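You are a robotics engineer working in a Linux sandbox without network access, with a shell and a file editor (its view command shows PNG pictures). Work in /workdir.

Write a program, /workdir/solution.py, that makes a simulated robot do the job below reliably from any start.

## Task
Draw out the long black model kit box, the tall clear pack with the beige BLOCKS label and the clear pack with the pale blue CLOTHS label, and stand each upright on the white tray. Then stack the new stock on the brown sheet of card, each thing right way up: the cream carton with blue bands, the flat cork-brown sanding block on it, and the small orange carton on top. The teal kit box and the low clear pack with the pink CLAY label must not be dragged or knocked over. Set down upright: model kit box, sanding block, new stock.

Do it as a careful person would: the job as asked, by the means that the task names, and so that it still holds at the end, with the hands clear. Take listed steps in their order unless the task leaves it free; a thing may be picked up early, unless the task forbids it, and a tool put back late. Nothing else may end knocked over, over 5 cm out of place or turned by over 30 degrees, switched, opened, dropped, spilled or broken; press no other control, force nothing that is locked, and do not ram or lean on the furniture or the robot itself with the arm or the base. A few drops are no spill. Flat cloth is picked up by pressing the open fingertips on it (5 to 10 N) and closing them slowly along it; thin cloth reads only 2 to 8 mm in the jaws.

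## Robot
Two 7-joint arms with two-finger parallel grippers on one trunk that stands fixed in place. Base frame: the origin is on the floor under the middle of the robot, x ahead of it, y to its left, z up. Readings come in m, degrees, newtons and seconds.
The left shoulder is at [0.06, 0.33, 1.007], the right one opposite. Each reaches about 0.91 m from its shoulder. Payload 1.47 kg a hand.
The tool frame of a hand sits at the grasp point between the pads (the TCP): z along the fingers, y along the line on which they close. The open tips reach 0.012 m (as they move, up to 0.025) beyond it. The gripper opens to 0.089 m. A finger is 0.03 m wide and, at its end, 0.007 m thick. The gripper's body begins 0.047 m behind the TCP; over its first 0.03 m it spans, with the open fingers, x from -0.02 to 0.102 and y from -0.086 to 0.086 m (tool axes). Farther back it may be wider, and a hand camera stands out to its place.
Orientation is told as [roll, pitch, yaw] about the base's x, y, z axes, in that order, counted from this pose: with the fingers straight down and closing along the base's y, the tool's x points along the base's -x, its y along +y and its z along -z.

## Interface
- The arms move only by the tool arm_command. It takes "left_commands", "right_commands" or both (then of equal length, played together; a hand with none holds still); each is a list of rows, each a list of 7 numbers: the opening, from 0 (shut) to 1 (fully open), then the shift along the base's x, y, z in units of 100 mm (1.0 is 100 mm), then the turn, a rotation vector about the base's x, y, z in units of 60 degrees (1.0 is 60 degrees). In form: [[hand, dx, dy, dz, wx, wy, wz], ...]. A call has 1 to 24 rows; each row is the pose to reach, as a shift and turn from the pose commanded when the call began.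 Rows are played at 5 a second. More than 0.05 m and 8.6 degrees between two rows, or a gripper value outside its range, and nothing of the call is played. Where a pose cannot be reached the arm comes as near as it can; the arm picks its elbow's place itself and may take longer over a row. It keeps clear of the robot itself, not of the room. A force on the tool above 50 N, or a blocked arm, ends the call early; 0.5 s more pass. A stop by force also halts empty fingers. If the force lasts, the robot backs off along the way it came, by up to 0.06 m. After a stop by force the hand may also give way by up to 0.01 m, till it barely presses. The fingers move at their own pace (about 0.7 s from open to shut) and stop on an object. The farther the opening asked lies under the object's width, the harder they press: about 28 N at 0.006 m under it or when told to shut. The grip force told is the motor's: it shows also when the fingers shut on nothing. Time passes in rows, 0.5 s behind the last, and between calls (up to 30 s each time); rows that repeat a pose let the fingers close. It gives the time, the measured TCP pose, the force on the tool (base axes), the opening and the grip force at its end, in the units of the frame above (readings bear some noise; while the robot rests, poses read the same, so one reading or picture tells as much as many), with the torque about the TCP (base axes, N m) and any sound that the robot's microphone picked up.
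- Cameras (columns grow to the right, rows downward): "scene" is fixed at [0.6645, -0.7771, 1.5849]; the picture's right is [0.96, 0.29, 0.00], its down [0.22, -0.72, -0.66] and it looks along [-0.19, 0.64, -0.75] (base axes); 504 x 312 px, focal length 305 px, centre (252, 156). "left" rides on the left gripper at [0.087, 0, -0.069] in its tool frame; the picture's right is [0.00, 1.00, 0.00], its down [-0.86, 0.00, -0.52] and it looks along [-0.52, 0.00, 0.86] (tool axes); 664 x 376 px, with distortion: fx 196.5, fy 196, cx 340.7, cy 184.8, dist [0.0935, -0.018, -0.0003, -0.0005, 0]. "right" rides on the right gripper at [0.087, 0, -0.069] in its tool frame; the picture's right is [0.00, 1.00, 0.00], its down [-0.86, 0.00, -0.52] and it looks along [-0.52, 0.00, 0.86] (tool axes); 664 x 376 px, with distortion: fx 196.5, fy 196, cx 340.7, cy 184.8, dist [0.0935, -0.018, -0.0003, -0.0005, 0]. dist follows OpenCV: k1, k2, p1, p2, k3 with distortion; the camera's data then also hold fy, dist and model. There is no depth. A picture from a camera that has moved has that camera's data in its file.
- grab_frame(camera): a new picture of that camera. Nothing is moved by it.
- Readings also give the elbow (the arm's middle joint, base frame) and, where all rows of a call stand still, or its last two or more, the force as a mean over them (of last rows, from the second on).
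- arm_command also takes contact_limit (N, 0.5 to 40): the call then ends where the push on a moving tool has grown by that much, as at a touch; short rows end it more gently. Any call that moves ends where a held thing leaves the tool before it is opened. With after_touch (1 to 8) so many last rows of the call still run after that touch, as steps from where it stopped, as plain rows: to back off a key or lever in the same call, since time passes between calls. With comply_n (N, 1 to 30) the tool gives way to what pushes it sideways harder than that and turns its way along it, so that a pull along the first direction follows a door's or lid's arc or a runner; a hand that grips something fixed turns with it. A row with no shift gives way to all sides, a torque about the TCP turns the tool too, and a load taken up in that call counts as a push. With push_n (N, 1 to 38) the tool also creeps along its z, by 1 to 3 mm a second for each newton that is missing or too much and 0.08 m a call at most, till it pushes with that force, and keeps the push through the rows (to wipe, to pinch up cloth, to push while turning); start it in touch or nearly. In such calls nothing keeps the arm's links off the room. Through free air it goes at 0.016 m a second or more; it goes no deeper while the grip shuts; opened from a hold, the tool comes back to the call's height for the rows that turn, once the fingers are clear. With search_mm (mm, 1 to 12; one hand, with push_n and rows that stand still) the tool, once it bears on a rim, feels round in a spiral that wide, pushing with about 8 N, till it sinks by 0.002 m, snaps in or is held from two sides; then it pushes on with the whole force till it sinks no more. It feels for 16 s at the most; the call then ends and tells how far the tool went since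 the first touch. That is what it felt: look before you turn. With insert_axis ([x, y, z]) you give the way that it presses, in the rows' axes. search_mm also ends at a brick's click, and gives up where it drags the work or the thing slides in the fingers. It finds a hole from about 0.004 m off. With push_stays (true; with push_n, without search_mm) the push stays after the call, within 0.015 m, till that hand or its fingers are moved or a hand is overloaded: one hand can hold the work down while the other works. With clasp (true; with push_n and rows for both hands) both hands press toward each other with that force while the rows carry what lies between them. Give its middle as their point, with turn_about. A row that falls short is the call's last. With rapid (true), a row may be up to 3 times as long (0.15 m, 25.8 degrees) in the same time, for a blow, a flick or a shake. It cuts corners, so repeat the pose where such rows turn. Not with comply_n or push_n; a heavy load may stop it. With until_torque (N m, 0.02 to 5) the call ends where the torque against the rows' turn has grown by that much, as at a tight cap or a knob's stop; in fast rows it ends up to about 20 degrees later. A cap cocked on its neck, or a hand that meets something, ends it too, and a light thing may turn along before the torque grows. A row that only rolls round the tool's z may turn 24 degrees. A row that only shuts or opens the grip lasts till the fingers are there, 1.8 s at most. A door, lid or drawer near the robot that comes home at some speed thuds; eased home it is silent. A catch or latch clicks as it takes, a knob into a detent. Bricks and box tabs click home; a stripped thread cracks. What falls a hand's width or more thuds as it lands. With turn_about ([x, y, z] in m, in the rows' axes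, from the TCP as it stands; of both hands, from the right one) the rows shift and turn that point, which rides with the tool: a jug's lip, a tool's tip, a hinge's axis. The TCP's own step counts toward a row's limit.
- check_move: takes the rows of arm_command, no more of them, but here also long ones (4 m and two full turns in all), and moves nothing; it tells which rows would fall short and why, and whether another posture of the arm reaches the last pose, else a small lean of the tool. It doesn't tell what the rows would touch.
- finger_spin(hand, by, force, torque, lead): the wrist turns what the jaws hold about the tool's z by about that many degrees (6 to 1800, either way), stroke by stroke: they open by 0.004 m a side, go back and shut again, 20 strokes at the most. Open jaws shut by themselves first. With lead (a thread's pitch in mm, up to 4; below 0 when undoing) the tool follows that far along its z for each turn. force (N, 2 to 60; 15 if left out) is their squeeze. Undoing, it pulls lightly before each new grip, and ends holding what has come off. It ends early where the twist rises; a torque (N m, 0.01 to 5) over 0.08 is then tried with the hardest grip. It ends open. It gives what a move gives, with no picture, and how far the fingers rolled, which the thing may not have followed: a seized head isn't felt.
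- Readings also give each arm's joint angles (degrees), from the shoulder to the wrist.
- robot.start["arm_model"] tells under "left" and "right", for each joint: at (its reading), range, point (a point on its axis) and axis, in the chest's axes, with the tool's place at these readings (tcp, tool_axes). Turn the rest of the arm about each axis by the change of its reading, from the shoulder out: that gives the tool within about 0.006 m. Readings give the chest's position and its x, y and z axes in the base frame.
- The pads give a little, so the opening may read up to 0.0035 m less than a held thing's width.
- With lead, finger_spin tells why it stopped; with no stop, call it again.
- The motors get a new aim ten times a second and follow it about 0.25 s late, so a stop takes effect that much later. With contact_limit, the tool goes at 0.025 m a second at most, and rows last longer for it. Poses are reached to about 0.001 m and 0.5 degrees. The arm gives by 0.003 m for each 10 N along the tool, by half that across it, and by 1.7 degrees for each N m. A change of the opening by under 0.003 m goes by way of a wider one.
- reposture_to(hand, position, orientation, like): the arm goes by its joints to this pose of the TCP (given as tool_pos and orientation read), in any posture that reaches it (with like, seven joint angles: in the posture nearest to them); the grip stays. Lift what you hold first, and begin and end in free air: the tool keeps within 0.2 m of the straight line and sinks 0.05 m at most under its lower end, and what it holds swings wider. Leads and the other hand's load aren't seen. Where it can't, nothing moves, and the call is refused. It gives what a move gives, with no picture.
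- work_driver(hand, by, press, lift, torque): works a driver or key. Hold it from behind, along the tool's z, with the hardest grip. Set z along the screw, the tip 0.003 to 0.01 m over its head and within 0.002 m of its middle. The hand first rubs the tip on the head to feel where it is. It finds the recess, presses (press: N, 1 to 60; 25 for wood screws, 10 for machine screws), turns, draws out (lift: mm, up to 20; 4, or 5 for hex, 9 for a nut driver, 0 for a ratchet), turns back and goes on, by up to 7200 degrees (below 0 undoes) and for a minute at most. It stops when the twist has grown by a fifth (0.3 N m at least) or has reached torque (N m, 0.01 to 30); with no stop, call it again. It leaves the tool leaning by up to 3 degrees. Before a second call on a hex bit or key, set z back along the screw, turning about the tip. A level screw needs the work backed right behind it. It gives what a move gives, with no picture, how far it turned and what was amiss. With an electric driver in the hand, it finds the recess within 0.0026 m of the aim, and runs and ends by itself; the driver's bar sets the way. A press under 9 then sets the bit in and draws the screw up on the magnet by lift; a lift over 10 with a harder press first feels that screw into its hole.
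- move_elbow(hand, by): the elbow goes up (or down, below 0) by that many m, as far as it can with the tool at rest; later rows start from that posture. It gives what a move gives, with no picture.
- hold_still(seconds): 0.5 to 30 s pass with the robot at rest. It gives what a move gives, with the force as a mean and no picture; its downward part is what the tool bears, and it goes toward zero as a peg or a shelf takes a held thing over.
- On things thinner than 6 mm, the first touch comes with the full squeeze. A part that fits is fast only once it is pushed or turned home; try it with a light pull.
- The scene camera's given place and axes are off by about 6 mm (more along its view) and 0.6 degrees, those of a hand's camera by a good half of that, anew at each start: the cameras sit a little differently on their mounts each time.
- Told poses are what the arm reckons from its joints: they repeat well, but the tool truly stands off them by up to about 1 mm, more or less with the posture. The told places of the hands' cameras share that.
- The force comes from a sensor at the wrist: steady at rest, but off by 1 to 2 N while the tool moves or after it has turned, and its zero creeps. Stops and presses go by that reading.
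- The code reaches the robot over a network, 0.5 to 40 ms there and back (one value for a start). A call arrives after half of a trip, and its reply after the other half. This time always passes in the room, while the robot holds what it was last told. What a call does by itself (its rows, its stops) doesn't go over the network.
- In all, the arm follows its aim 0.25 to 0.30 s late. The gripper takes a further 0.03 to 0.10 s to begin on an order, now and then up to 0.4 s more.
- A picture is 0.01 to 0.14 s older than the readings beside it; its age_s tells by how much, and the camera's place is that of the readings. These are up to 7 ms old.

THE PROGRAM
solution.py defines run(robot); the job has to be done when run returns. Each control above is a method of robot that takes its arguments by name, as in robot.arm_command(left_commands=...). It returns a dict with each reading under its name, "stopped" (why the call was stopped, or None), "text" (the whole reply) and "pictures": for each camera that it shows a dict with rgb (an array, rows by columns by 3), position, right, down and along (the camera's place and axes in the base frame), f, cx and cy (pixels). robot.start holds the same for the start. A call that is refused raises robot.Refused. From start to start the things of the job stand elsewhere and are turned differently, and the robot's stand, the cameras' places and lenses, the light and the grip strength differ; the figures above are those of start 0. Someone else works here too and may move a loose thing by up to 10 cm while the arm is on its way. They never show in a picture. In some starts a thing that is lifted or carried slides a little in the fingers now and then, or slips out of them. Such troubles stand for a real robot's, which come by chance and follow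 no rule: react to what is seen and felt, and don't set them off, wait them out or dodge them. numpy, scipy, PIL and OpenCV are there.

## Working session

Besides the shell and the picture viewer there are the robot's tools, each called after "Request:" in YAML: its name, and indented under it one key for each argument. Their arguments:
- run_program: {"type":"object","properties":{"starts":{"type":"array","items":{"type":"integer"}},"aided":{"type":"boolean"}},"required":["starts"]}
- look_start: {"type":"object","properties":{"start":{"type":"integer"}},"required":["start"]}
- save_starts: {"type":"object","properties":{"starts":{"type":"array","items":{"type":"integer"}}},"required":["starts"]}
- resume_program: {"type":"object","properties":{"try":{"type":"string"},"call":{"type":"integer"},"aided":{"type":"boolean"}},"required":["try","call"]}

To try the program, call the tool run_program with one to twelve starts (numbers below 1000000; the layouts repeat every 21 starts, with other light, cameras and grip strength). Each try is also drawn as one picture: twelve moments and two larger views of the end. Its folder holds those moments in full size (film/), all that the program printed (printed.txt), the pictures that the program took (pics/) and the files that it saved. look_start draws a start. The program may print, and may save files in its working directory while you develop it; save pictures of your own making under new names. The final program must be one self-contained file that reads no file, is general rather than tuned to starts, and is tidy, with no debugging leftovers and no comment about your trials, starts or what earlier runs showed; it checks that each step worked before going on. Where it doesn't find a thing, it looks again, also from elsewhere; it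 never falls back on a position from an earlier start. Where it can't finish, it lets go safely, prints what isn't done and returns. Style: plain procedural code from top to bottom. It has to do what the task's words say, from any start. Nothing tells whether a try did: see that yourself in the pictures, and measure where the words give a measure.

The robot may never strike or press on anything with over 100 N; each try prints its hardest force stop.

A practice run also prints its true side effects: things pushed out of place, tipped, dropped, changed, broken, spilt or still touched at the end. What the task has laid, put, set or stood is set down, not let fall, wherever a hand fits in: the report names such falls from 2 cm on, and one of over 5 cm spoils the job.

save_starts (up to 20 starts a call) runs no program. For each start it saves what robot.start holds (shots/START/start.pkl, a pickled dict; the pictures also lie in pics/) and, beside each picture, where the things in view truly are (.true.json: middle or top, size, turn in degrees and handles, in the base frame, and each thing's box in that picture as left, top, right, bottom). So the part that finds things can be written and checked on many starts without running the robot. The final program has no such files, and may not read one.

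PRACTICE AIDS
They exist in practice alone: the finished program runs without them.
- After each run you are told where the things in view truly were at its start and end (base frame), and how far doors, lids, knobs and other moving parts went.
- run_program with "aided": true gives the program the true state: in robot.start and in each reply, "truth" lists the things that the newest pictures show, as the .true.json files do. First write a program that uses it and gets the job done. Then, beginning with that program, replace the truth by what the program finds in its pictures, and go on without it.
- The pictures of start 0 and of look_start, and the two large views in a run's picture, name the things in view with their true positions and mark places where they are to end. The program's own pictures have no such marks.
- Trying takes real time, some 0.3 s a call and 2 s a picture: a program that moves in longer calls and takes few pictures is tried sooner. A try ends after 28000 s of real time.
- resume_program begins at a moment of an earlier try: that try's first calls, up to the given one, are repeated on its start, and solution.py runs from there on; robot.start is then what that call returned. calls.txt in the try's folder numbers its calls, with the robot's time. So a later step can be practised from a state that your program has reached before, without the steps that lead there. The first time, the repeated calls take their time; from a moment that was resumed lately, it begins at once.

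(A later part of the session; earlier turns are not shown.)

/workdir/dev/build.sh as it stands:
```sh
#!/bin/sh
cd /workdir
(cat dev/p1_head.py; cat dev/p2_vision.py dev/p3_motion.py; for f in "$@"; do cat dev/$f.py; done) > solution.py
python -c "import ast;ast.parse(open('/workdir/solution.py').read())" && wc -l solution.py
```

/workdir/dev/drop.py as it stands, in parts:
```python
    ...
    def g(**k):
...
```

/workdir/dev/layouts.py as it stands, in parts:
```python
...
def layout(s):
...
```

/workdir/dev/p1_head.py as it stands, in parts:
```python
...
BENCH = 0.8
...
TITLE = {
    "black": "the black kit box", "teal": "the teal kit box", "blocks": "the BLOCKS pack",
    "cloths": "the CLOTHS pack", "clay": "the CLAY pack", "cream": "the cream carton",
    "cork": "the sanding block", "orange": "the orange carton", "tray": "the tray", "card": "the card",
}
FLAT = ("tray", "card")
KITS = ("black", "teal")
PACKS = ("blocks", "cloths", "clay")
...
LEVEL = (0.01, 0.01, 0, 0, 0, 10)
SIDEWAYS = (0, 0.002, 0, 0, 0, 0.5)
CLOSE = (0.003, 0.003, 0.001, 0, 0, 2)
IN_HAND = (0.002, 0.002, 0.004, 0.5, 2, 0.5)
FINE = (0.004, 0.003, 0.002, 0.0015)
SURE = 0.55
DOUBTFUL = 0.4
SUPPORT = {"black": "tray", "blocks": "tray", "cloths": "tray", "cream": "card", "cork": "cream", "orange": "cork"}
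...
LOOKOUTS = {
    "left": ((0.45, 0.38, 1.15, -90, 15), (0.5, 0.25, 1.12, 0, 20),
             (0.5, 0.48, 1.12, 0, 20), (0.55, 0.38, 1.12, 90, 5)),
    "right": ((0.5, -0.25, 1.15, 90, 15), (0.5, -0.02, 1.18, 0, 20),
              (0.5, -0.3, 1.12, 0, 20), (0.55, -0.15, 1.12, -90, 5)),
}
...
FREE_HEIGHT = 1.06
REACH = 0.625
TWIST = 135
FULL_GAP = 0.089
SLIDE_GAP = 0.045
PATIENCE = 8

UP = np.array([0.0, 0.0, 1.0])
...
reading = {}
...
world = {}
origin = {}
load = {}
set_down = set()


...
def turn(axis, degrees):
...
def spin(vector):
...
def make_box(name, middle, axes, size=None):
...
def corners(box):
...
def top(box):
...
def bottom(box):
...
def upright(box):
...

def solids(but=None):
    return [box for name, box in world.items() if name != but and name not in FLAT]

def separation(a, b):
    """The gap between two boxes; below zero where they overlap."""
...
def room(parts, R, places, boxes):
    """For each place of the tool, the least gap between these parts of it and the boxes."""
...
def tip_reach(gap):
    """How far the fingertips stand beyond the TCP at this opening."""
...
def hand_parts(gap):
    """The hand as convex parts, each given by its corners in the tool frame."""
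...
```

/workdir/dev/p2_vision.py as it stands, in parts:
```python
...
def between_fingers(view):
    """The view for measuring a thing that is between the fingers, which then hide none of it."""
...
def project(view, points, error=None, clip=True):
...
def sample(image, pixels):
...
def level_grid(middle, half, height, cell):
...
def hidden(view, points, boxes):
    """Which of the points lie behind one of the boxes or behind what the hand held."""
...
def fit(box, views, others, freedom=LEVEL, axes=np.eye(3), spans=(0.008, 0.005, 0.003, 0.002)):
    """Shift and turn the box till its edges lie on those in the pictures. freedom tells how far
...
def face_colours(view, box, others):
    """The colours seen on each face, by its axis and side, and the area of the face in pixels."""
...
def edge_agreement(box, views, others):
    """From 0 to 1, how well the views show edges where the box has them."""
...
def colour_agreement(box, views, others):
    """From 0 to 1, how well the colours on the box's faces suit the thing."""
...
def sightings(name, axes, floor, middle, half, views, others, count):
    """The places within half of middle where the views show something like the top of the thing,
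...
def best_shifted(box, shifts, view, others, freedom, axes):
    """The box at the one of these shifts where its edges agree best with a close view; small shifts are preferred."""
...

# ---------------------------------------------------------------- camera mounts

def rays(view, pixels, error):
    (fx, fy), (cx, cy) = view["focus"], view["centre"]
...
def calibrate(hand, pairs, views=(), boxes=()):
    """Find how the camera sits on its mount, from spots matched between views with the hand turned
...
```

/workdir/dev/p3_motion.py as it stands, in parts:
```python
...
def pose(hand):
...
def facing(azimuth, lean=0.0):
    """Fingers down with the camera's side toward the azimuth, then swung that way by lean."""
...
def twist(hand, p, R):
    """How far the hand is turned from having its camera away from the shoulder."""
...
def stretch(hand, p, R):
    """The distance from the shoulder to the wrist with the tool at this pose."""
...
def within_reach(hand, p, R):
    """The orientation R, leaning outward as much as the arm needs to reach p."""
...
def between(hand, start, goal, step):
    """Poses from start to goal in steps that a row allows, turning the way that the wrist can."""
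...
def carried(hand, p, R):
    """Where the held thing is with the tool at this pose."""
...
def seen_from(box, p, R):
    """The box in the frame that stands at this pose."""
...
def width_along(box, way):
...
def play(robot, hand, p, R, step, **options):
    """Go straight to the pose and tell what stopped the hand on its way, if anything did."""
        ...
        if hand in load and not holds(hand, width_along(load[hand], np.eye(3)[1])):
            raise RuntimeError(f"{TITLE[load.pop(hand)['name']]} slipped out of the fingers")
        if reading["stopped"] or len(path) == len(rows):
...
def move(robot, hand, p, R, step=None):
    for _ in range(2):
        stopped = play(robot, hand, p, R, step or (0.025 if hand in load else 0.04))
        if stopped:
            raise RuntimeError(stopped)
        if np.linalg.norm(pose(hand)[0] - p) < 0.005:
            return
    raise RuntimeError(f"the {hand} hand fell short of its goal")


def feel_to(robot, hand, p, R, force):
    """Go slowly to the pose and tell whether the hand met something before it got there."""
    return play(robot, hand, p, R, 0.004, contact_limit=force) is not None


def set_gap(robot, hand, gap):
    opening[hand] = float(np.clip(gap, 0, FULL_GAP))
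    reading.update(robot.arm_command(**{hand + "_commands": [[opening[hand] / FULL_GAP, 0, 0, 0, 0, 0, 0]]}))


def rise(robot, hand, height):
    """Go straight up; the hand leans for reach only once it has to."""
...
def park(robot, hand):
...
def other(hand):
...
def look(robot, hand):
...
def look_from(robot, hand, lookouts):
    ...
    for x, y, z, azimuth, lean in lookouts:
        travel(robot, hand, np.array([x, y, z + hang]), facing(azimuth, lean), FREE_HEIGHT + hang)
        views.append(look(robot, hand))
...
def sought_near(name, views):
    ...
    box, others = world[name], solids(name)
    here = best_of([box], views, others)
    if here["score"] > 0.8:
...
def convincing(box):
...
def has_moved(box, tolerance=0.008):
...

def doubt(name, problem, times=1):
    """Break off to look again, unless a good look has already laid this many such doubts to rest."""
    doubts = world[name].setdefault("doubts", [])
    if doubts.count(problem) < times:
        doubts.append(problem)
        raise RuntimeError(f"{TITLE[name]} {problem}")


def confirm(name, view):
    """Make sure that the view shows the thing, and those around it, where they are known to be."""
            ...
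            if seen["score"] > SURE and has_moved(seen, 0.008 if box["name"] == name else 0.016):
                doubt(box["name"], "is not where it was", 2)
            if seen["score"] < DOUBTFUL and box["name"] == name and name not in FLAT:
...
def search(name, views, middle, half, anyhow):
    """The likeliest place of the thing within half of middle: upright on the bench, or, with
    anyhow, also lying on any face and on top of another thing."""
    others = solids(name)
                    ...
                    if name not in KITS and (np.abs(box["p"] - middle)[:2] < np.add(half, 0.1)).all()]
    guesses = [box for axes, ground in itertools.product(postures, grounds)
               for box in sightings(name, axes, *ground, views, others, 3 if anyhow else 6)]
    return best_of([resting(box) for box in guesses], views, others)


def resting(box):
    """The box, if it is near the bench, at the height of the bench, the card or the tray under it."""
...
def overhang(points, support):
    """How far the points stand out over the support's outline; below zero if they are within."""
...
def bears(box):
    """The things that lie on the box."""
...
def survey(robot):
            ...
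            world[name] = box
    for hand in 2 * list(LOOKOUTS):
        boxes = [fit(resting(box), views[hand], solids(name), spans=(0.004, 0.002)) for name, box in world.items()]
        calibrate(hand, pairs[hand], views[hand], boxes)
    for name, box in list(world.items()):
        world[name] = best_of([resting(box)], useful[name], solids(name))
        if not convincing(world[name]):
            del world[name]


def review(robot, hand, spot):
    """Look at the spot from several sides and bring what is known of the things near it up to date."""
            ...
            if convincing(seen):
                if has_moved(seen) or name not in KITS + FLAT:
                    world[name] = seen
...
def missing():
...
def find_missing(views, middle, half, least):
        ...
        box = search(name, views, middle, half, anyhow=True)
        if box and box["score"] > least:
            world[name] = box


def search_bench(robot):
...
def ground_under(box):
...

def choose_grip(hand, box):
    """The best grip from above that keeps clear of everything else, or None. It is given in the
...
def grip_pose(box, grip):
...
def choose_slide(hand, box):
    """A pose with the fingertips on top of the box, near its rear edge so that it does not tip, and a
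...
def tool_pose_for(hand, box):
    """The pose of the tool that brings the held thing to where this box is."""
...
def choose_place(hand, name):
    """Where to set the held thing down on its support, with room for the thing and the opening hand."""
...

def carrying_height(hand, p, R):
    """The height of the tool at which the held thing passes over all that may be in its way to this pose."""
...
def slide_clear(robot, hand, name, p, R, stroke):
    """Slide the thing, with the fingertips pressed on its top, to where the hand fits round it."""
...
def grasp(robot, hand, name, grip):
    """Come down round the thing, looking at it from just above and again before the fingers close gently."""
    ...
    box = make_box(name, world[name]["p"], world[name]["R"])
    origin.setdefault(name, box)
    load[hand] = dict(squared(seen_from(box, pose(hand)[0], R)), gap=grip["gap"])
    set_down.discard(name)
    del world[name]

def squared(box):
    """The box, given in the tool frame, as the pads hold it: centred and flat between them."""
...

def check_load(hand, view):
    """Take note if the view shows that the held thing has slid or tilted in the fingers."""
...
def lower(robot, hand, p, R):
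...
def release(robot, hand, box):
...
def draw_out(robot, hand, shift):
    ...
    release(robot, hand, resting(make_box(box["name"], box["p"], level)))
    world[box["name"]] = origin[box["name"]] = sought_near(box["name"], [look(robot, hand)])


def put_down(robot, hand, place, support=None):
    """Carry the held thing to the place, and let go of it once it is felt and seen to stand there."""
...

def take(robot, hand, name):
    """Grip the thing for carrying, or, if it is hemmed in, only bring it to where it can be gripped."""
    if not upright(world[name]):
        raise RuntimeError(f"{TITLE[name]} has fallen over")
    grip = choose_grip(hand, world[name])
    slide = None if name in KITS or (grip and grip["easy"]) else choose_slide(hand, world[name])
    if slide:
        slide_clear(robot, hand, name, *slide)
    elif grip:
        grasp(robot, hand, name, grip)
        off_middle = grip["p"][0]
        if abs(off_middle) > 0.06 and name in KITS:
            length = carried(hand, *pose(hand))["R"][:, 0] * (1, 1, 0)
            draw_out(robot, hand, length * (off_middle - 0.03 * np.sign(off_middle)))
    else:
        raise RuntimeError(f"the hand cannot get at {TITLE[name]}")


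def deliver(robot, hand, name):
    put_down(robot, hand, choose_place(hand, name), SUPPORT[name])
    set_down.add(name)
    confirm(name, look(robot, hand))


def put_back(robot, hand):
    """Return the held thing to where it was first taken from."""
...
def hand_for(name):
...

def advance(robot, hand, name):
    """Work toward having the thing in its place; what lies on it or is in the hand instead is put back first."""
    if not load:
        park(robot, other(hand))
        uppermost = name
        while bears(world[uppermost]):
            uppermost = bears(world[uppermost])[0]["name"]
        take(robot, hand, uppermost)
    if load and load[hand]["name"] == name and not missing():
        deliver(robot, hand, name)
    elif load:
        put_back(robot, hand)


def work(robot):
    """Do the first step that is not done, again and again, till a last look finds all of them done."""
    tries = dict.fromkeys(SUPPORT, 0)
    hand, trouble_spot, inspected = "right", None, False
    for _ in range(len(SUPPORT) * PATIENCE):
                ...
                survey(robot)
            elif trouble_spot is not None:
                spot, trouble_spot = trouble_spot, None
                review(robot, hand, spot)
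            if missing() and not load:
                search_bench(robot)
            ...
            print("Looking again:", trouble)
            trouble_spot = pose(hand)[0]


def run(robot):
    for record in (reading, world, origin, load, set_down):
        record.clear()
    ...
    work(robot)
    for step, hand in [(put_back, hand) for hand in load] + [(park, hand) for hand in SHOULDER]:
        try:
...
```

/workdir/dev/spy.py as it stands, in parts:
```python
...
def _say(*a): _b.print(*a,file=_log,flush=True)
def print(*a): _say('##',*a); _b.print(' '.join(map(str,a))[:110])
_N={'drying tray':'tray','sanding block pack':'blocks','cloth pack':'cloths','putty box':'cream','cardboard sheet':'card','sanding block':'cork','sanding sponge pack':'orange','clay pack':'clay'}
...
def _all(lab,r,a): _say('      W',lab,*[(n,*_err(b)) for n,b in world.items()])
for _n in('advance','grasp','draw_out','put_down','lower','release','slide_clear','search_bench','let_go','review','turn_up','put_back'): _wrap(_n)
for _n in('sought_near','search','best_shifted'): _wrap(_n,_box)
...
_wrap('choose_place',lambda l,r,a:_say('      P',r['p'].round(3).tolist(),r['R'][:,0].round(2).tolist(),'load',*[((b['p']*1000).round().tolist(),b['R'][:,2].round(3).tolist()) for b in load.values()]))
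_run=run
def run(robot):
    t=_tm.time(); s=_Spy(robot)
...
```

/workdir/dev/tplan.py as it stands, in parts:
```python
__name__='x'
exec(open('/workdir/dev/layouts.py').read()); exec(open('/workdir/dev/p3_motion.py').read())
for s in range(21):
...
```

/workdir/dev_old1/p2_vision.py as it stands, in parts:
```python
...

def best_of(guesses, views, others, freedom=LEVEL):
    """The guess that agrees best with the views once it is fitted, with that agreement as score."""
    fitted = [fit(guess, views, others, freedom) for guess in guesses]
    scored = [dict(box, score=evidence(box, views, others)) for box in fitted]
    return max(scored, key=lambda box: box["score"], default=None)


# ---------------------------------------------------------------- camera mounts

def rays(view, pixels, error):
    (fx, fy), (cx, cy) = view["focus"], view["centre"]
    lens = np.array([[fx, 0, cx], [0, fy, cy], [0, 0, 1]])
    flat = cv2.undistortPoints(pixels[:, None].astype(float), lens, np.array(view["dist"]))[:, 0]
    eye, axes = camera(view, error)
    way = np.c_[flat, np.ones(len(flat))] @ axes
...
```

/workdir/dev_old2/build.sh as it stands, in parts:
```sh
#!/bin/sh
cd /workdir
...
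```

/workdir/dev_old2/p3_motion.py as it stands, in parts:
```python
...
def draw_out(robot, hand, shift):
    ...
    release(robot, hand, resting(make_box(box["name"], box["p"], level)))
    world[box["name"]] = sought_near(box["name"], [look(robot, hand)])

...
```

```bash
cd /workdir && cat > /tmp/edit1.py <<'E'
import re
def sub(s,a,b):
    assert s.count(a)==1,(s.count(a),a); return s.replace(a,b)
def func(s,name,new):
    m=re.search(r'^def '+name+r'\(.*?(?=^\n\n(def |# ---)|\Z)',s,re.S|re.M); assert m,name
    return s[:m.start()]+new.lstrip('\n')+s[m.end():] if new else s[:m.start()]+s[m.end()+2:]
E
cp /tmp/edit1.py dev/edit.py; cat > /tmp/e2.py <<'E'
exec(open('/workdir/dev/edit.py').read())
p='dev/p1_head.py'; s=open(p).read()
s=sub(s,'IN_HAND = (0.002, 0.002, 0.004, 0.5, 2, 0.5)\n','')
s=sub(s,'SIDEWAYS =','ASKEW = (0.01, 0.01, 0.005, 8, 8, 10)\nSIDEWAYS =')
s=sub(s,'FULL_GAP = 0.089\n','FULL_GAP = 0.089\nWIDEST = 0.081\n')
s=sub(s,'PATIENCE = 8\n','DEEPEST = 0.053\nSTEEP = (0, 10, -10, 20, -20)\nSLANTED = (45, -45, 35, -35, 55, -55)\nPATIENCE = 12\n')
s=sub(s,'origin = {}\nload = {}\nset_down = set()\n','pattern = {}\nload = {}\nset_down = set()\nfallen = set()\ndoubts = []\n')
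s=sub(s,'''def solids(''','''def levelled(R):
    """The nearest axes of which one is exactly vertical."""
    up = max(np.r_[R.T, -R.T], key=lambda axis: axis[2])
    return spin(np.cross(up, UP)) @ R


def solids(''')
open(p,'w').write(s)

p='dev/p2_vision.py'; s=open(p).read()
s=func(s,'best_of','''
def best_of(guesses, views, others, freedom=LEVEL):
    """The guess that agrees best with the views once it is fitted, with that agreement as score."""
    fitted = [fit(guess, views, others, freedom) for guess in guesses]
    scored = [dict(box, score=edge_agreement(box, views, others) * colour_agreement(box, views, others))
              for box in fitted]
    return max(scored, key=lambda box: box["score"], default=None)


def measured(box, views, others):
    """The box fitted from several slightly turned beginnings, lest it settle on a neighbour's edge."""
    yaws = (0, -2, 2, -4, 4) if len(views) > 1 else (0,)
    return best_of([dict(box, R=turn("z", yaw) @ box["R"]) for yaw in yaws], views, others)
''')
s=sub(s,'''

# ---------------------------------------------------------------- camera mounts''','''

def top_patterns(box, views, others, border):
    """The fine print within a border on the box's top, from each view that shows all of it, the best view first."""
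    grid = box["p"] + level_grid((0, 0), box["size"] / 2 - border, box["size"][2] / 2, 0.001) @ box["R"].T
    found = []
    for view in views:
        pixels = project(view, grid)
        area = face_colours(view, box, others).get((2, 1), (None, 0))[1]
        if area > 300 and sample(view["free"], pixels).all() and not hidden(view, grid, others).any():
            tone = np.log(sample(view["rgb"], pixels) + 5)
            found.append((area, cv2.GaussianBlur(tone, (0, 0), 1.2) - cv2.GaussianBlur(tone, (0, 0), 5)))
    return [fine for _, fine in sorted(found, key=lambda entry: -entry[0])]


def with_true_top(box, known, views, others):
    """The box, or the same turned over, whichever has the known print on its top rather than underneath."""
    ways = [box, dict(box, R=box["R"] @ turn("x", 180))]
    matches = [max((cv2.matchTemplate(seen, turned, cv2.TM_CCOEFF_NORMED).max()
                    for seen in top_patterns(way, views, others, 0.004) for turned in (known, cv2.flip(known, -1))),
                   default=DOUBTFUL) for way in ways]
    return ways[np.argmax(matches)]


# ---------------------------------------------------------------- camera mounts''')
open(p,'w').write(s)

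p='dev/p3_motion.py'; s=open(p).read()
s=sub(s,'''            raise RuntimeError(f"{TITLE[load.pop(hand)['name']]} slipped out of the fingers")''',
'''            name = load.pop(hand)["name"]
            fallen.add(name)
            raise RuntimeError(f"{TITLE[name]} slipped out of the fingers")''')
s=func(s,'move','''
def move(robot, hand, p, R, step=None, slack=0.005):
    for _ in range(2):
        stopped = play(robot, hand, p, R, step or (0.025 if hand in load else 0.04))
        if stopped:
            raise RuntimeError(stopped)
        if np.linalg.norm(pose(hand)[0] - p) < slack:
            return
    raise RuntimeError(f"the {hand} hand fell short of its goal")
''')
s=func(s,'travel','''
def travel(robot, hand, p, R, height=FREE_HEIGHT, slack=0.005):
    """Go up to the height, across, and down to the pose."""
    rise(robot, hand, height)
    above = np.r_[p[:2], max(height, p[2])]
    move(robot, hand, above, within_reach(hand, above, R), slack=slack)
    if p[2] < height:
        move(robot, hand, p, within_reach(hand, p, R))
''')
s=sub(s,'facing(azimuth, lean), FREE_HEIGHT + hang)','facing(azimuth, lean), FREE_HEIGHT + hang, slack=0.1)')
s=sub(s,'here = best_of([box], views, others)','here = measured(box, views, others)')
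s=func(s,'doubt','''
def doubt(name, problem, times=1):
    """Break off to look again, unless a good look has just laid this many such doubts to rest."""
    if doubts.count((name, problem)) < times:
        doubts.append((name, problem))
        raise RuntimeError(f"{TITLE[name]} {problem}")
''')
s=sub(s,'"is not where it was", 2)','"is not where it was", 3)')
s=sub(s,'''    anyhow, also lying on any face and on top of another thing."""''','''    anyhow, also lying on any face, askew, and on top of another thing."""''')
s=sub(s,'''    guesses = [box for axes, ground in itertools.product(postures, grounds)
               for box in sightings(name, axes, *ground, views, others, 3 if anyhow else 6)]
    return best_of([resting(box) for box in guesses], views, others)
''','''    guesses = [resting(box) for axes, ground in itertools.product(postures, grounds)
               for box in sightings(name, axes, *ground, views, others, 3 if anyhow else 6)]
    best = best_of(guesses, views, others)
    if best and len(postures) > 1:
        askew = best_of(guesses, views, others, ASKEW)
        if askew["score"] > best["score"] + 0.1:
            return askew
    return best
''')
s=sub(s,'''    for hand in 2 * list(LOOKOUTS):
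        boxes = [fit(resting(box), views[hand], solids(name), spans=(0.004, 0.002)) for name, box in world.items()]
        calibrate(hand, pairs[hand], views[hand], boxes)
    for name, box in list(world.items()):
        world[name] = best_of([resting(box)], useful[name], solids(name))
        if not convincing(world[name]):
            del world[name]
''','''    for _ in range(2):
        for hand in LOOKOUTS:
            boxes = [fit(resting(box), views[hand], solids(name), spans=(0.004, 0.002)) for name, box in world.items()]
            calibrate(hand, pairs[hand], views[hand], boxes)
        for name, box in world.items():
            world[name] = measured(resting(box), useful[name], solids(name))
    for name in [name for name, box in world.items() if not convincing(box)]:
        del world[name]
    check_tops(views["left"] + views["right"])


def check_tops(views):
    """Remember the print on each thing's top when it is first seen, and tell by it which way a fallen thing lies."""
    for name, box in world.items():
        if name in pattern and name in fallen:
            world[name] = with_true_top(box, pattern[name], views, solids(name))
        elif name not in pattern and name not in fallen and name in SUPPORT:
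            for seen in top_patterns(box, views, solids(name), 0.009)[:1]:
                pattern[name] = seen
''')
s=sub(s,'if has_moved(seen) or name not in KITS + FLAT:','if has_moved(seen) or name not in KITS + FLAT or overhang(spot[None], box) < 0:')
s=sub(s,'''        if box and box["score"] > least:
            world[name] = box
''','''        if box and box["score"] > least:
            world[name] = box
    check_tops(views)
''')
s=func(s,'choose_grip','''
def turns_left(box):
    """How many quarter turns between the fingers it takes to bring the box upright."""
    if upright(box):
        return 0
    lying = abs(box["R"][2, 2]) < 0.5
    return 1 if lying and width_along(box, np.cross(box["R"][:, 2], UP)) <= WIDEST else 2


def quarter_turn(R):
    """The turn that takes a slanted hand over to slanting the other way."""
    axis = np.cross(UP, R[:, 2])
    return spin(axis / np.linalg.norm(axis) * np.pi / 2)


def choose_grip(hand, box, leans=STEEP):
    """The best grip from above that keeps clear of everything else, or None. It is given in the frame
    of the box, so that it follows when the box is measured anew. A slanted grip is for giving the box
    a quarter turn toward being upright."""
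    obstacles = solids(box["name"]) + [ground_under(box)]
    best, best_score = None, -np.inf
    for axis, side, lean in itertools.product(range(3), (1, -1), leans):
        across, width = side * levelled(box["R"])[:, axis], box["size"][axis]
        R = facing(np.degrees(np.arctan2(across[0], -across[1])), lean)
        turned = abs(twist(hand, box["p"], R))
        tip = quarter_turn(R) if leans == SLANTED else np.eye(3)
        after = dict(box, R=tip @ levelled(box["R"]))
        useless = leans == SLANTED and turns_left(after) >= turns_left(box)
        if abs(across[2]) > 0.5 or width > WIDEST or turned > TWIST or useless:
            continue
        gap = min(FULL_GAP, width + 0.02)
        ways = np.array([np.cross(across, UP), across, -UP])
        farthest = max(width_along(box, ways[0]) / 2 - 0.02, 0.002)
        steps = np.array(list(itertools.product(np.linspace(-farthest, farthest, 41),
                                                np.linspace(-1, 1, 3) * ((gap - width) / 2 - 0.0045),
                                                np.arange(0.018, DEEPEST, 0.002))))
        places = box["p"] + UP * width_along(box, UP) / 2 + steps @ ways - tip_reach(width) * R[:, 2]
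        parts = hand_parts(gap) + hand_parts(width)[:6]
        clear = np.min([room(parts, R, places, obstacles), room(parts[6:10], R, places, [box]),
                        room(parts, tip @ R, box["p"] + (places - box["p"]) @ tip.T, [ground_under(after)])], axis=0)
        score = np.interp(clear, (0, 0.005, 0.008), (0, 0.1, 0.106)) + np.abs(steps) @ (-0.5, -1.0, 1.0)
        score -= 0.001 * abs(abs(lean) - leans[0]) + 1e-5 * turned + 0.04 * (gap - width < 0.012)
        score[(clear < 0.003) | (stretch(hand, places + 0.07 * UP, R) > REACH)] = -np.inf
        if score.max() > best_score:
            pick, best_score = np.argmax(score), score.max()
            easy = clear[pick] > 0.005 and abs(steps[pick, 0]) < 0.022
            best = {"p": places[pick], "R": R, "gap": gap, "width": width, "easy": easy, "after": after}
    return best and seen_from(best, box["p"], box["R"])
''')
s=func(s,'carrying_height','''
def choose_rest(hand):
    """A free place near where the held thing lay, from which it can be gripped or turned further."""
    box, card = load[hand]["after"], world["card"]["p"]
    box = dict(box, p=box["p"] + UP * (BENCH - bottom(box)))
    spots = level_grid(card + (0, 0.2, 0), (0.061, 0.3), box["p"][2], 0.02).reshape(-1, 3)
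    shifts = np.zeros((1, 3)) if box["name"] in KITS else spots - box["p"]
    choices = []
    for yaw in range(-180, 180, 20):
        turned = dict(box, R=turn("z", yaw) @ box["R"])
        p, R = tool_pose_for(hand, turned)
        clear = room(hand_parts(load[hand]["gap"]) + [corners(load[hand])], R, p + shifts, solids())
        for shift, gap, distance in zip(shifts, clear, stretch(hand, p + shifts + 0.07 * UP, R)):
            if gap > -0.002 and distance < REACH and abs(twist(hand, p + shift, R)) < TWIST:
                score = np.interp(gap, (0, 0.015, 0.04), (0, 1, 1.1)) - np.linalg.norm(shift) - 0.0003 * abs(yaw)
                choices.append((score, dict(turned, p=box["p"] + shift)))
    for _, place in sorted(choices, key=lambda choice: -choice[0])[:300]:
        if upright(place) or choose_grip(hand, resting(place), SLANTED):
            return resting(place)
    raise RuntimeError(f"there is no room to set {TITLE[box['name']]} aside")


def carrying_height(hand, p, R):
    """The height of the tool at which the held thing, even if it slides down in the fingers, passes
    over all that may be in its way to this pose."""
    here, axes = pose(hand)
    way = [carried(hand, *step) for step in between(hand, (np.r_[here[:2], p[2]], axes), (p, R), 0.02)]
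    tops = [top(box) for box in solids()
            if box["name"] not in KITS or any(separation(passing, box) < 0.01 for passing in way[1:-1])]
    return max(max(tops) + DEEPEST + p[2] - min(map(bottom, way)), FREE_HEIGHT - 0.02)
''')
s=sub(s,'''    origin.setdefault(name, box)
    load[hand] = dict(squared(seen_from(box, pose(hand)[0], R)), gap=grip["gap"])
    set_down.discard(name)
''','''    load[hand] = dict(squared(seen_from(box, pose(hand)[0], R)), gap=grip["gap"], before=box, after=grip["after"])
    set_down.discard(name)
    doubts.clear()
''')
s=func(s,'check_load','')
s=sub(s,'world[box["name"]] = origin[box["name"]] = sought_near','world[box["name"]] = sought_near')
s=func(s,'put_down','''
def draw_away(robot, hand):
    """Take the held thing just off the ground and a little away from what stands next to it."""
    p, R = pose(hand)
    shifts = level_grid((0, 0), (0.02, 0.02), 0.008, 0.002).reshape(-1, 3)
    parts = hand_parts(reading[hand + "_finger_gap"]) + [corners(load[hand])]
    score = 2 * np.minimum(room(parts, R, p + shifts, solids()), 0.02) - np.linalg.norm(shifts[:, :2], axis=1)
    move(robot, hand, p + shifts[np.argmax(score)], R, 0.008)


def put_down(robot, hand, place, support=None):
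    """Carry the held thing to the place, and let go of it once it is felt and seen to stand there."""
    p, R = tool_pose_for(hand, place)
    if place["name"] not in KITS:
        draw_away(robot, hand)
    height = carrying_height(hand, p, R)
    travel(robot, hand, np.r_[p[:2], height], R, height)
    if support:
        confirm(support, look(robot, hand))
    move(robot, hand, p + DEEPEST * UP, R)
    lower(robot, hand, p, R)
    early = pose(hand)[0][2] > p[2] + 0.012
    if support and (early or support not in FLAT):
        view = look(robot, hand)
        standing, hanging = (best_shifted(box, [0], between_fingers(view), [], CLOSE, np.eye(3))["score"]
                             for box in (place, carried(hand, *pose(hand))))
        if early and hanging > standing:
            doubt(support, "seems to have something lying on it")
        if support not in FLAT:
            seen = best_shifted(world[support], [0], view, solids(support) + [place], CLOSE, np.eye(3))
            if seen["score"] < DOUBTFUL:
                doubt(support, "is not seen under the hand")
    release(robot, hand, place)
''')
s=func(s,'take','''
def take(robot, hand, name):
    """Grip the thing for carrying or turning, or, if it is hemmed in, only bring it to where it can be gripped."""
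    box = world[name]
    slanted = None if upright(box) else choose_grip(hand, box, SLANTED)
    grip = slanted or choose_grip(hand, box)
    slide = None if name in KITS or slanted or (grip and grip["easy"]) else choose_slide(hand, box)
    if slide:
        slide_clear(robot, hand, name, *slide)
    elif grip:
        grasp(robot, hand, name, grip)
        off_middle = grip["p"][0]
        if abs(off_middle) > 0.06 and name in KITS:
            length = carried(hand, *pose(hand))["R"][:, 0] * (1, 1, 0)
            draw_out(robot, hand, length * (off_middle - 0.03 * np.sign(off_middle)))
    else:
        raise RuntimeError(f"the hand cannot get at {TITLE[name]}")
''')
s=sub(s,'''    set_down.add(name)
''','''    set_down.add(name)
    fallen.discard(name)
''')
s=func(s,'put_back','''
def set_aside(robot, hand):
    place = choose_rest(hand)
    put_down(robot, hand, place)
    review(robot, hand, place["p"])
''')
s=func(s,'advance','''
def advance(robot, hand, name):
    """Work toward having the thing in its place. What lies on it is set aside first, and if it has
    fallen over it is stood up again."""
    if not load:
        park(robot, other(hand))
        uppermost = name
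        while bears(world[uppermost]):
            uppermost = bears(world[uppermost])[0]["name"]
        take(robot, hand, uppermost)
    if load and load[hand]["name"] == name and upright(load[hand]["before"]) and not missing():
        deliver(robot, hand, name)
    elif load:
        set_aside(robot, hand)
''')
s=sub(s,'hand, trouble_spot, inspected = "right", None, False','hand, name, spot, inspected = "right", None, None, False')
s=sub(s,'''            elif trouble_spot is not None:
                spot, trouble_spot = trouble_spot, None
                review(robot, hand, spot)
''','''            elif spot is not None:
                review(robot, hand, spot)
            spot = None
''')
s=sub(s,'''            trouble_spot = pose(hand)[0]
''','''            if spot is None:
                spot = world[name]["p"] if name in world else pose(hand)[0]
''')
s=sub(s,'(reading, world, origin, load, set_down)','(reading, world, pattern, load, set_down, fallen, doubts)')
s=sub(s,'[(put_back, hand)','[(set_aside, hand)')
open(p,'w').write(s)

p='dev/spy.py'; s=open(p).read()
s=sub(s,"'let_go','review','turn_up','put_back'","'review','set_aside'")
s=sub(s,"def print(*a): _say('##',*a); _b.print(' '.join(map(str,a))[:110])","""_seen=set()
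def print(*a):
    _say('##',*a); t=' '.join(map(str,a)).replace('Looking again: ','')[:60]
    if t not in _seen: _b.print(t)
    _seen.add(t)""")
s=sub(s,"_run=run\n","""_wrap('with_true_top',lambda l,r,a:(_say('      U',r['name'],r['R'][:,2].round(2).tolist(),'true tilt',_T.get(r['name'],{}).get('tilt')),_ev.append(f"{r['name']}^{np.degrees(np.arccos(np.clip(r['R'][2,2],-1,1))):.0f}/{_T.get(r['name'],{}).get('tilt')}")))
_wrap('choose_rest',lambda l,r,a:_say('      R',r['p'].round(3).tolist(),r['R'].T.round(2).tolist()))
_run=run
""")
open(p,'w').write(s)
E
python /tmp/e2.py && dev/build.sh spy && cat dev/tplan.py dev/layouts.py | head -50
```

```text
1380 solution.py
__name__='x'
exec(open('/workdir/dev/layouts.py').read()); exec(open('/workdir/dev/p3_motion.py').read())
for s in range(21):
    world.clear(); world.update(layout(s)); out=[]; t0=time.time()
    world['clay']=make_box('clay',world['clay']['p']+[0,-.002,0],np.eye(3))
    for n in SUPPORT:
        h=hand_for(n)
        for k in range(3):
            g=choose_grip(h,world[n])
            if g is None or (n!='black' and not g['easy']):
                p,R,sh=choose_slide(h,world[n]); out.append(f'SLIDE{(sh[:2]*1000).round()} lean{np.degrees(np.arcsin(R[2,0])):.0f}'); world[n]=dict(world[n],p=world[n]['p']+sh*.85); continue
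            if abs(g['p'][0])>.06:
                out.append(f"draw{g['p'][0]*1000:.0f}"); world[n]=dict(world[n],p=world[n]['p']+world[n]['R'][:,0]*(g['p'][0]-.03*np.sign(g['p'][0]))); continue
            break
        p,R=grip_pose(world[n],g); hd=seen_from(world.pop(n),p,R); load[h]=dict(hd,p=hd['p']*(1,0,1),gap=g['gap'])
        reading[h+'_tool_pos']=p; reading[h+'_orientation']=Rotation.from_matrix(R@np.diag([-1,1,-1])).as_euler('xyz',degrees=True)
        b=choose_place(h,n); q,Q=tool_pose_for(h,b); z=carrying_height(h,q,Q); load.clear(); world[n]=b
        d=(b['p']-world[SUPPORT[n]]['p'])*1000
        out.append(f"{n[:3]}[{g['p'][0]*1000:.0f},{g['p'][1]*1000:.0f},d{(SIZE[n][2]/2-g['p'][2]+tip_reach(g['width']))*1000:.0f}"+(f",L{np.degrees(np.arcsin(R[2,0])):.0f}" if abs(R[2,0])>.01 else '')+(',X' if g['width']!=SIZE[n][1] else '')+']'+(f">({d[0]:.0f},{d[1]:.0f},{np.degrees(np.arctan2(Q[1,0],Q[0,0])):.0f},z{z:.2f})" if n in SPOT else ''))
    print(s,*out[2:],round(time.time()-t0,1))
exec(open('/workdir/dev/data.py').read())
import json
def layout(s):
    W={}
    for c in ['scene','left','right']:
        W.update(boxes(json.load(open(f'/workdir/shots/{s}/pics/000_{c}.true.json'))['things']))
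    return W
def yawof(b): return np.degrees(np.arctan2(b['R'][1,0],b['R'][0,0]))
if __name__=='__main__':
  for s in range(21):
    W=layout(s)
    print(s,' '.join(f"{n[:4]}({W[n]['p'][0]:.3f},{W[n]['p'][1]:.3f},{(yawof(W[n])+90)%180-90:.0f})" if n in W else n+'-' for n in('card','tray','black','blocks','cloths','clay','cream','cork','orange')))
```

```bash
cd /workdir && cat > /tmp/e3.py <<'E'
exec(open('/workdir/dev/edit.py').read())
p='dev/p3_motion.py'; s=open(p).read()
s=sub(s,'''    for name, box in world.items():
        if name in pattern and name in fallen:''','''    for name, box in world.items():
        if not upright(box):
            fallen.add(name)
        if name in pattern and name in fallen:''')
open(p,'w').write(s)
E
python /tmp/e3.py; cat > dev/ttip.py <<'E'
__name__='x'
exec(open('/workdir/dev/layouts.py').read()); exec(open('/workdir/dev/p3_motion.py').read())
rng=np.random.default_rng(int(sys.argv[1]))
def step(n,out):
    h=hand_for(n); box=world[n]
    sl=None if upright(box) else choose_grip(h,box,SLANTED); g=sl or choose_grip(h,box)
    s=None if n in KITS or sl or (g and g['easy']) else choose_slide(h,box)
    if s: out.append('slide'); world[n]=dict(box,p=box['p']+s[2]*.8); return
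    if not g: raise RuntimeError('cannot get')
    if abs(g['p'][0])>.06 and n in KITS: world[n]=dict(box,p=box['p']+box['R'][:,0]*(g['p'][0]-.03*np.sign(g['p'][0]))); return
    p,R=grip_pose(box,g); load[h]=dict(squared(seen_from(world.pop(n),p,R)),gap=g['gap'],before=box,after=g['after'])
    try: b=choose_place(h,n) if upright(box) else choose_rest(h)
    finally: L=load.pop(h)
    world[n]=b
    out.append(f"{'tip' if sl else 'mv'}{np.degrees(np.arcsin(R[2,0])):.0f}>({b['p'][0]-world['card']['p'][0]:.2f},{b['p'][1]-world['card']['p'][1]:.2f})"); return upright(box)
for s in range(21):
    world.clear(); world.update(layout(s)); t0=time.time(); world['clay']=make_box('clay',world['clay']['p'],np.eye(3))
    n=list(SUPPORT)[rng.integers(1,6)]
    for m in SUPPORT:
        if m==n: break
        while not step(m,[]): pass
    while 1:
        k=rng.choice([0,0,0,1,2]); b=make_box(n,world['card']['p']+[rng.uniform(-.1,.1),rng.uniform(-.3,.05) if n in PACKS else rng.uniform(-.1,.25),0],turn('z',rng.uniform(0,360))@[turn('x',90),turn('y',90),turn('x',180)][k]); b=resting(b)
        if all(separation(b,o)>0 for o in solids(n)): break
    world[n]=b; out=[]
    try:
        for i in range(8):
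            if step(n,out): break
        else: out.append('LOOP')
    except RuntimeError as e: out.append('FAIL '+str(e))
    print(s,n,'side end down'.split()[k],(b['p']-world['card']['p'])[:2],*out,round(time.time()-t0))
E
python dev/ttip.py 0
```

```text
0 orange down [0.01 0.23] tip45>(-0.02,0.26) tip45>(-0.02,0.26) mv-0>(-0.03,-0.04) 6
1 cork side [ 0.07 -0.09] mv10>(0.06,0.26) tip-35>(0.06,0.26) tip-45>(0.06,0.26) mv0>(-0.03,-0.04) 4
2 orange end [0.08 0.23] tip45>(0.06,0.24) mv0>(-0.03,-0.04) 3
3 cork end [ 0.08 -0.02] tip-45>(0.02,0.26) mv-0>(-0.03,-0.04) 2
4 cloths side [ 0.07 -0.02] tip45>(0.06,-0.04) tip45>(0.06,-0.04) mv0>(-0.06,-0.26) 2
5 blocks down [-0.01 -0.02] FAIL there is no room to set the BLOCKS pack aside 4
6 cork end [-0.1  0.2] mv-10>(-0.06,0.24) tip-45>(-0.06,0.24) mv-0>(-0.03,-0.04) 3
7 orange down [-0.07  0.24] tip45>(-0.06,0.26) tip45>(-0.06,0.26) mv-0>(-0.03,-0.04) 3
8 orange down [ 0.08 -0.01] FAIL cannot get 5
9 cork side [ 0.09 -0.09] slide mv20>(0.06,0.26) tip45>(0.02,0.28) tip-35>(0.02,0.30) mv-0>(-0.03,-0.04) 6
10 blocks end [-0.09 -0.05] mv0>(0.06,-0.04) tip45>(0.06,-0.04) mv-0>(0.08,-0.24) 1
11 blocks down [ 0.09 -0.1 ] FAIL there is no room to set the BLOCKS pack aside 1
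12 cloths down [-0.02  0.02] slide slide tip45>(-0.06,-0.04) tip-35>(-0.06,-0.04) mv-0>(-0.06,-0.26) 5
13 blocks side [-0.02 -0.01] mv0>(0.06,-0.02) tip-35>(0.06,0.00) mv20>(0.08,-0.24) 2
14 orange side [0.04 0.23] tip-35>(0.04,0.24) tip45>(0.04,0.24) mv0>(-0.03,-0.04) 4
15 blocks side [ 0.1  -0.03] mv0>(0.06,-0.02) tip45>(0.06,-0.02) mv10>(0.08,-0.24) 2
16 cream down [0.07 0.21] FAIL cannot get 2
17 cloths side [ 0.08 -0.02] tip45>(0.04,-0.06) tip45>(0.04,-0.04) mv0>(-0.06,-0.26) 3
18 cream side [ 0.02 -0.03] tip45>(-0.04,0.24) tip45>(-0.06,0.24) mv0>(-0.03,-0.04) 6
19 cream side [-0.04 -0.03] tip45>(-0.04,-0.04) tip-35>(-0.06,-0.04) mv0>(-0.03,-0.04) 2
20 cream side [-0.07 -0.07] tip35>(-0.06,0.30) tip45>(-0.06,0.30) mv0>(-0.03,-0.04) 4
```

```bash
cd /workdir && cat > /tmp/e4.py <<'E'
exec(open('/workdir/dev/edit.py').read())
p='dev/p3_motion.py'; s=open(p).read()
s=sub(s,'''    for _, place in sorted(choices, key=lambda choice: -choice[0])[:300]:
        if upright(place) or choose_grip(hand, resting(place), SLANTED):
            return resting(place)
    raise RuntimeError(f"there is no room to set {TITLE[box['name']]} aside")
''','''    if not choices:
        raise RuntimeError(f"there is no room to set {TITLE[box['name']]} aside")
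    places = [resting(place) for _, place in sorted(choices, key=lambda choice: -choice[0])[:300]]
    return next((place for place in places if upright(place) or choose_grip(hand, place, SLANTED)), places[0])
''')
s=sub(s,'''"""A free place near where the held thing lay, from which it can be gripped or turned further."""''','''"""A free place near where the held thing lay; if it needs turning, one where that can be done."""''')
open(p,'w').write(s)
E
python /tmp/e4.py; dev/build.sh spy drop
```

```text
1401 solution.py
```

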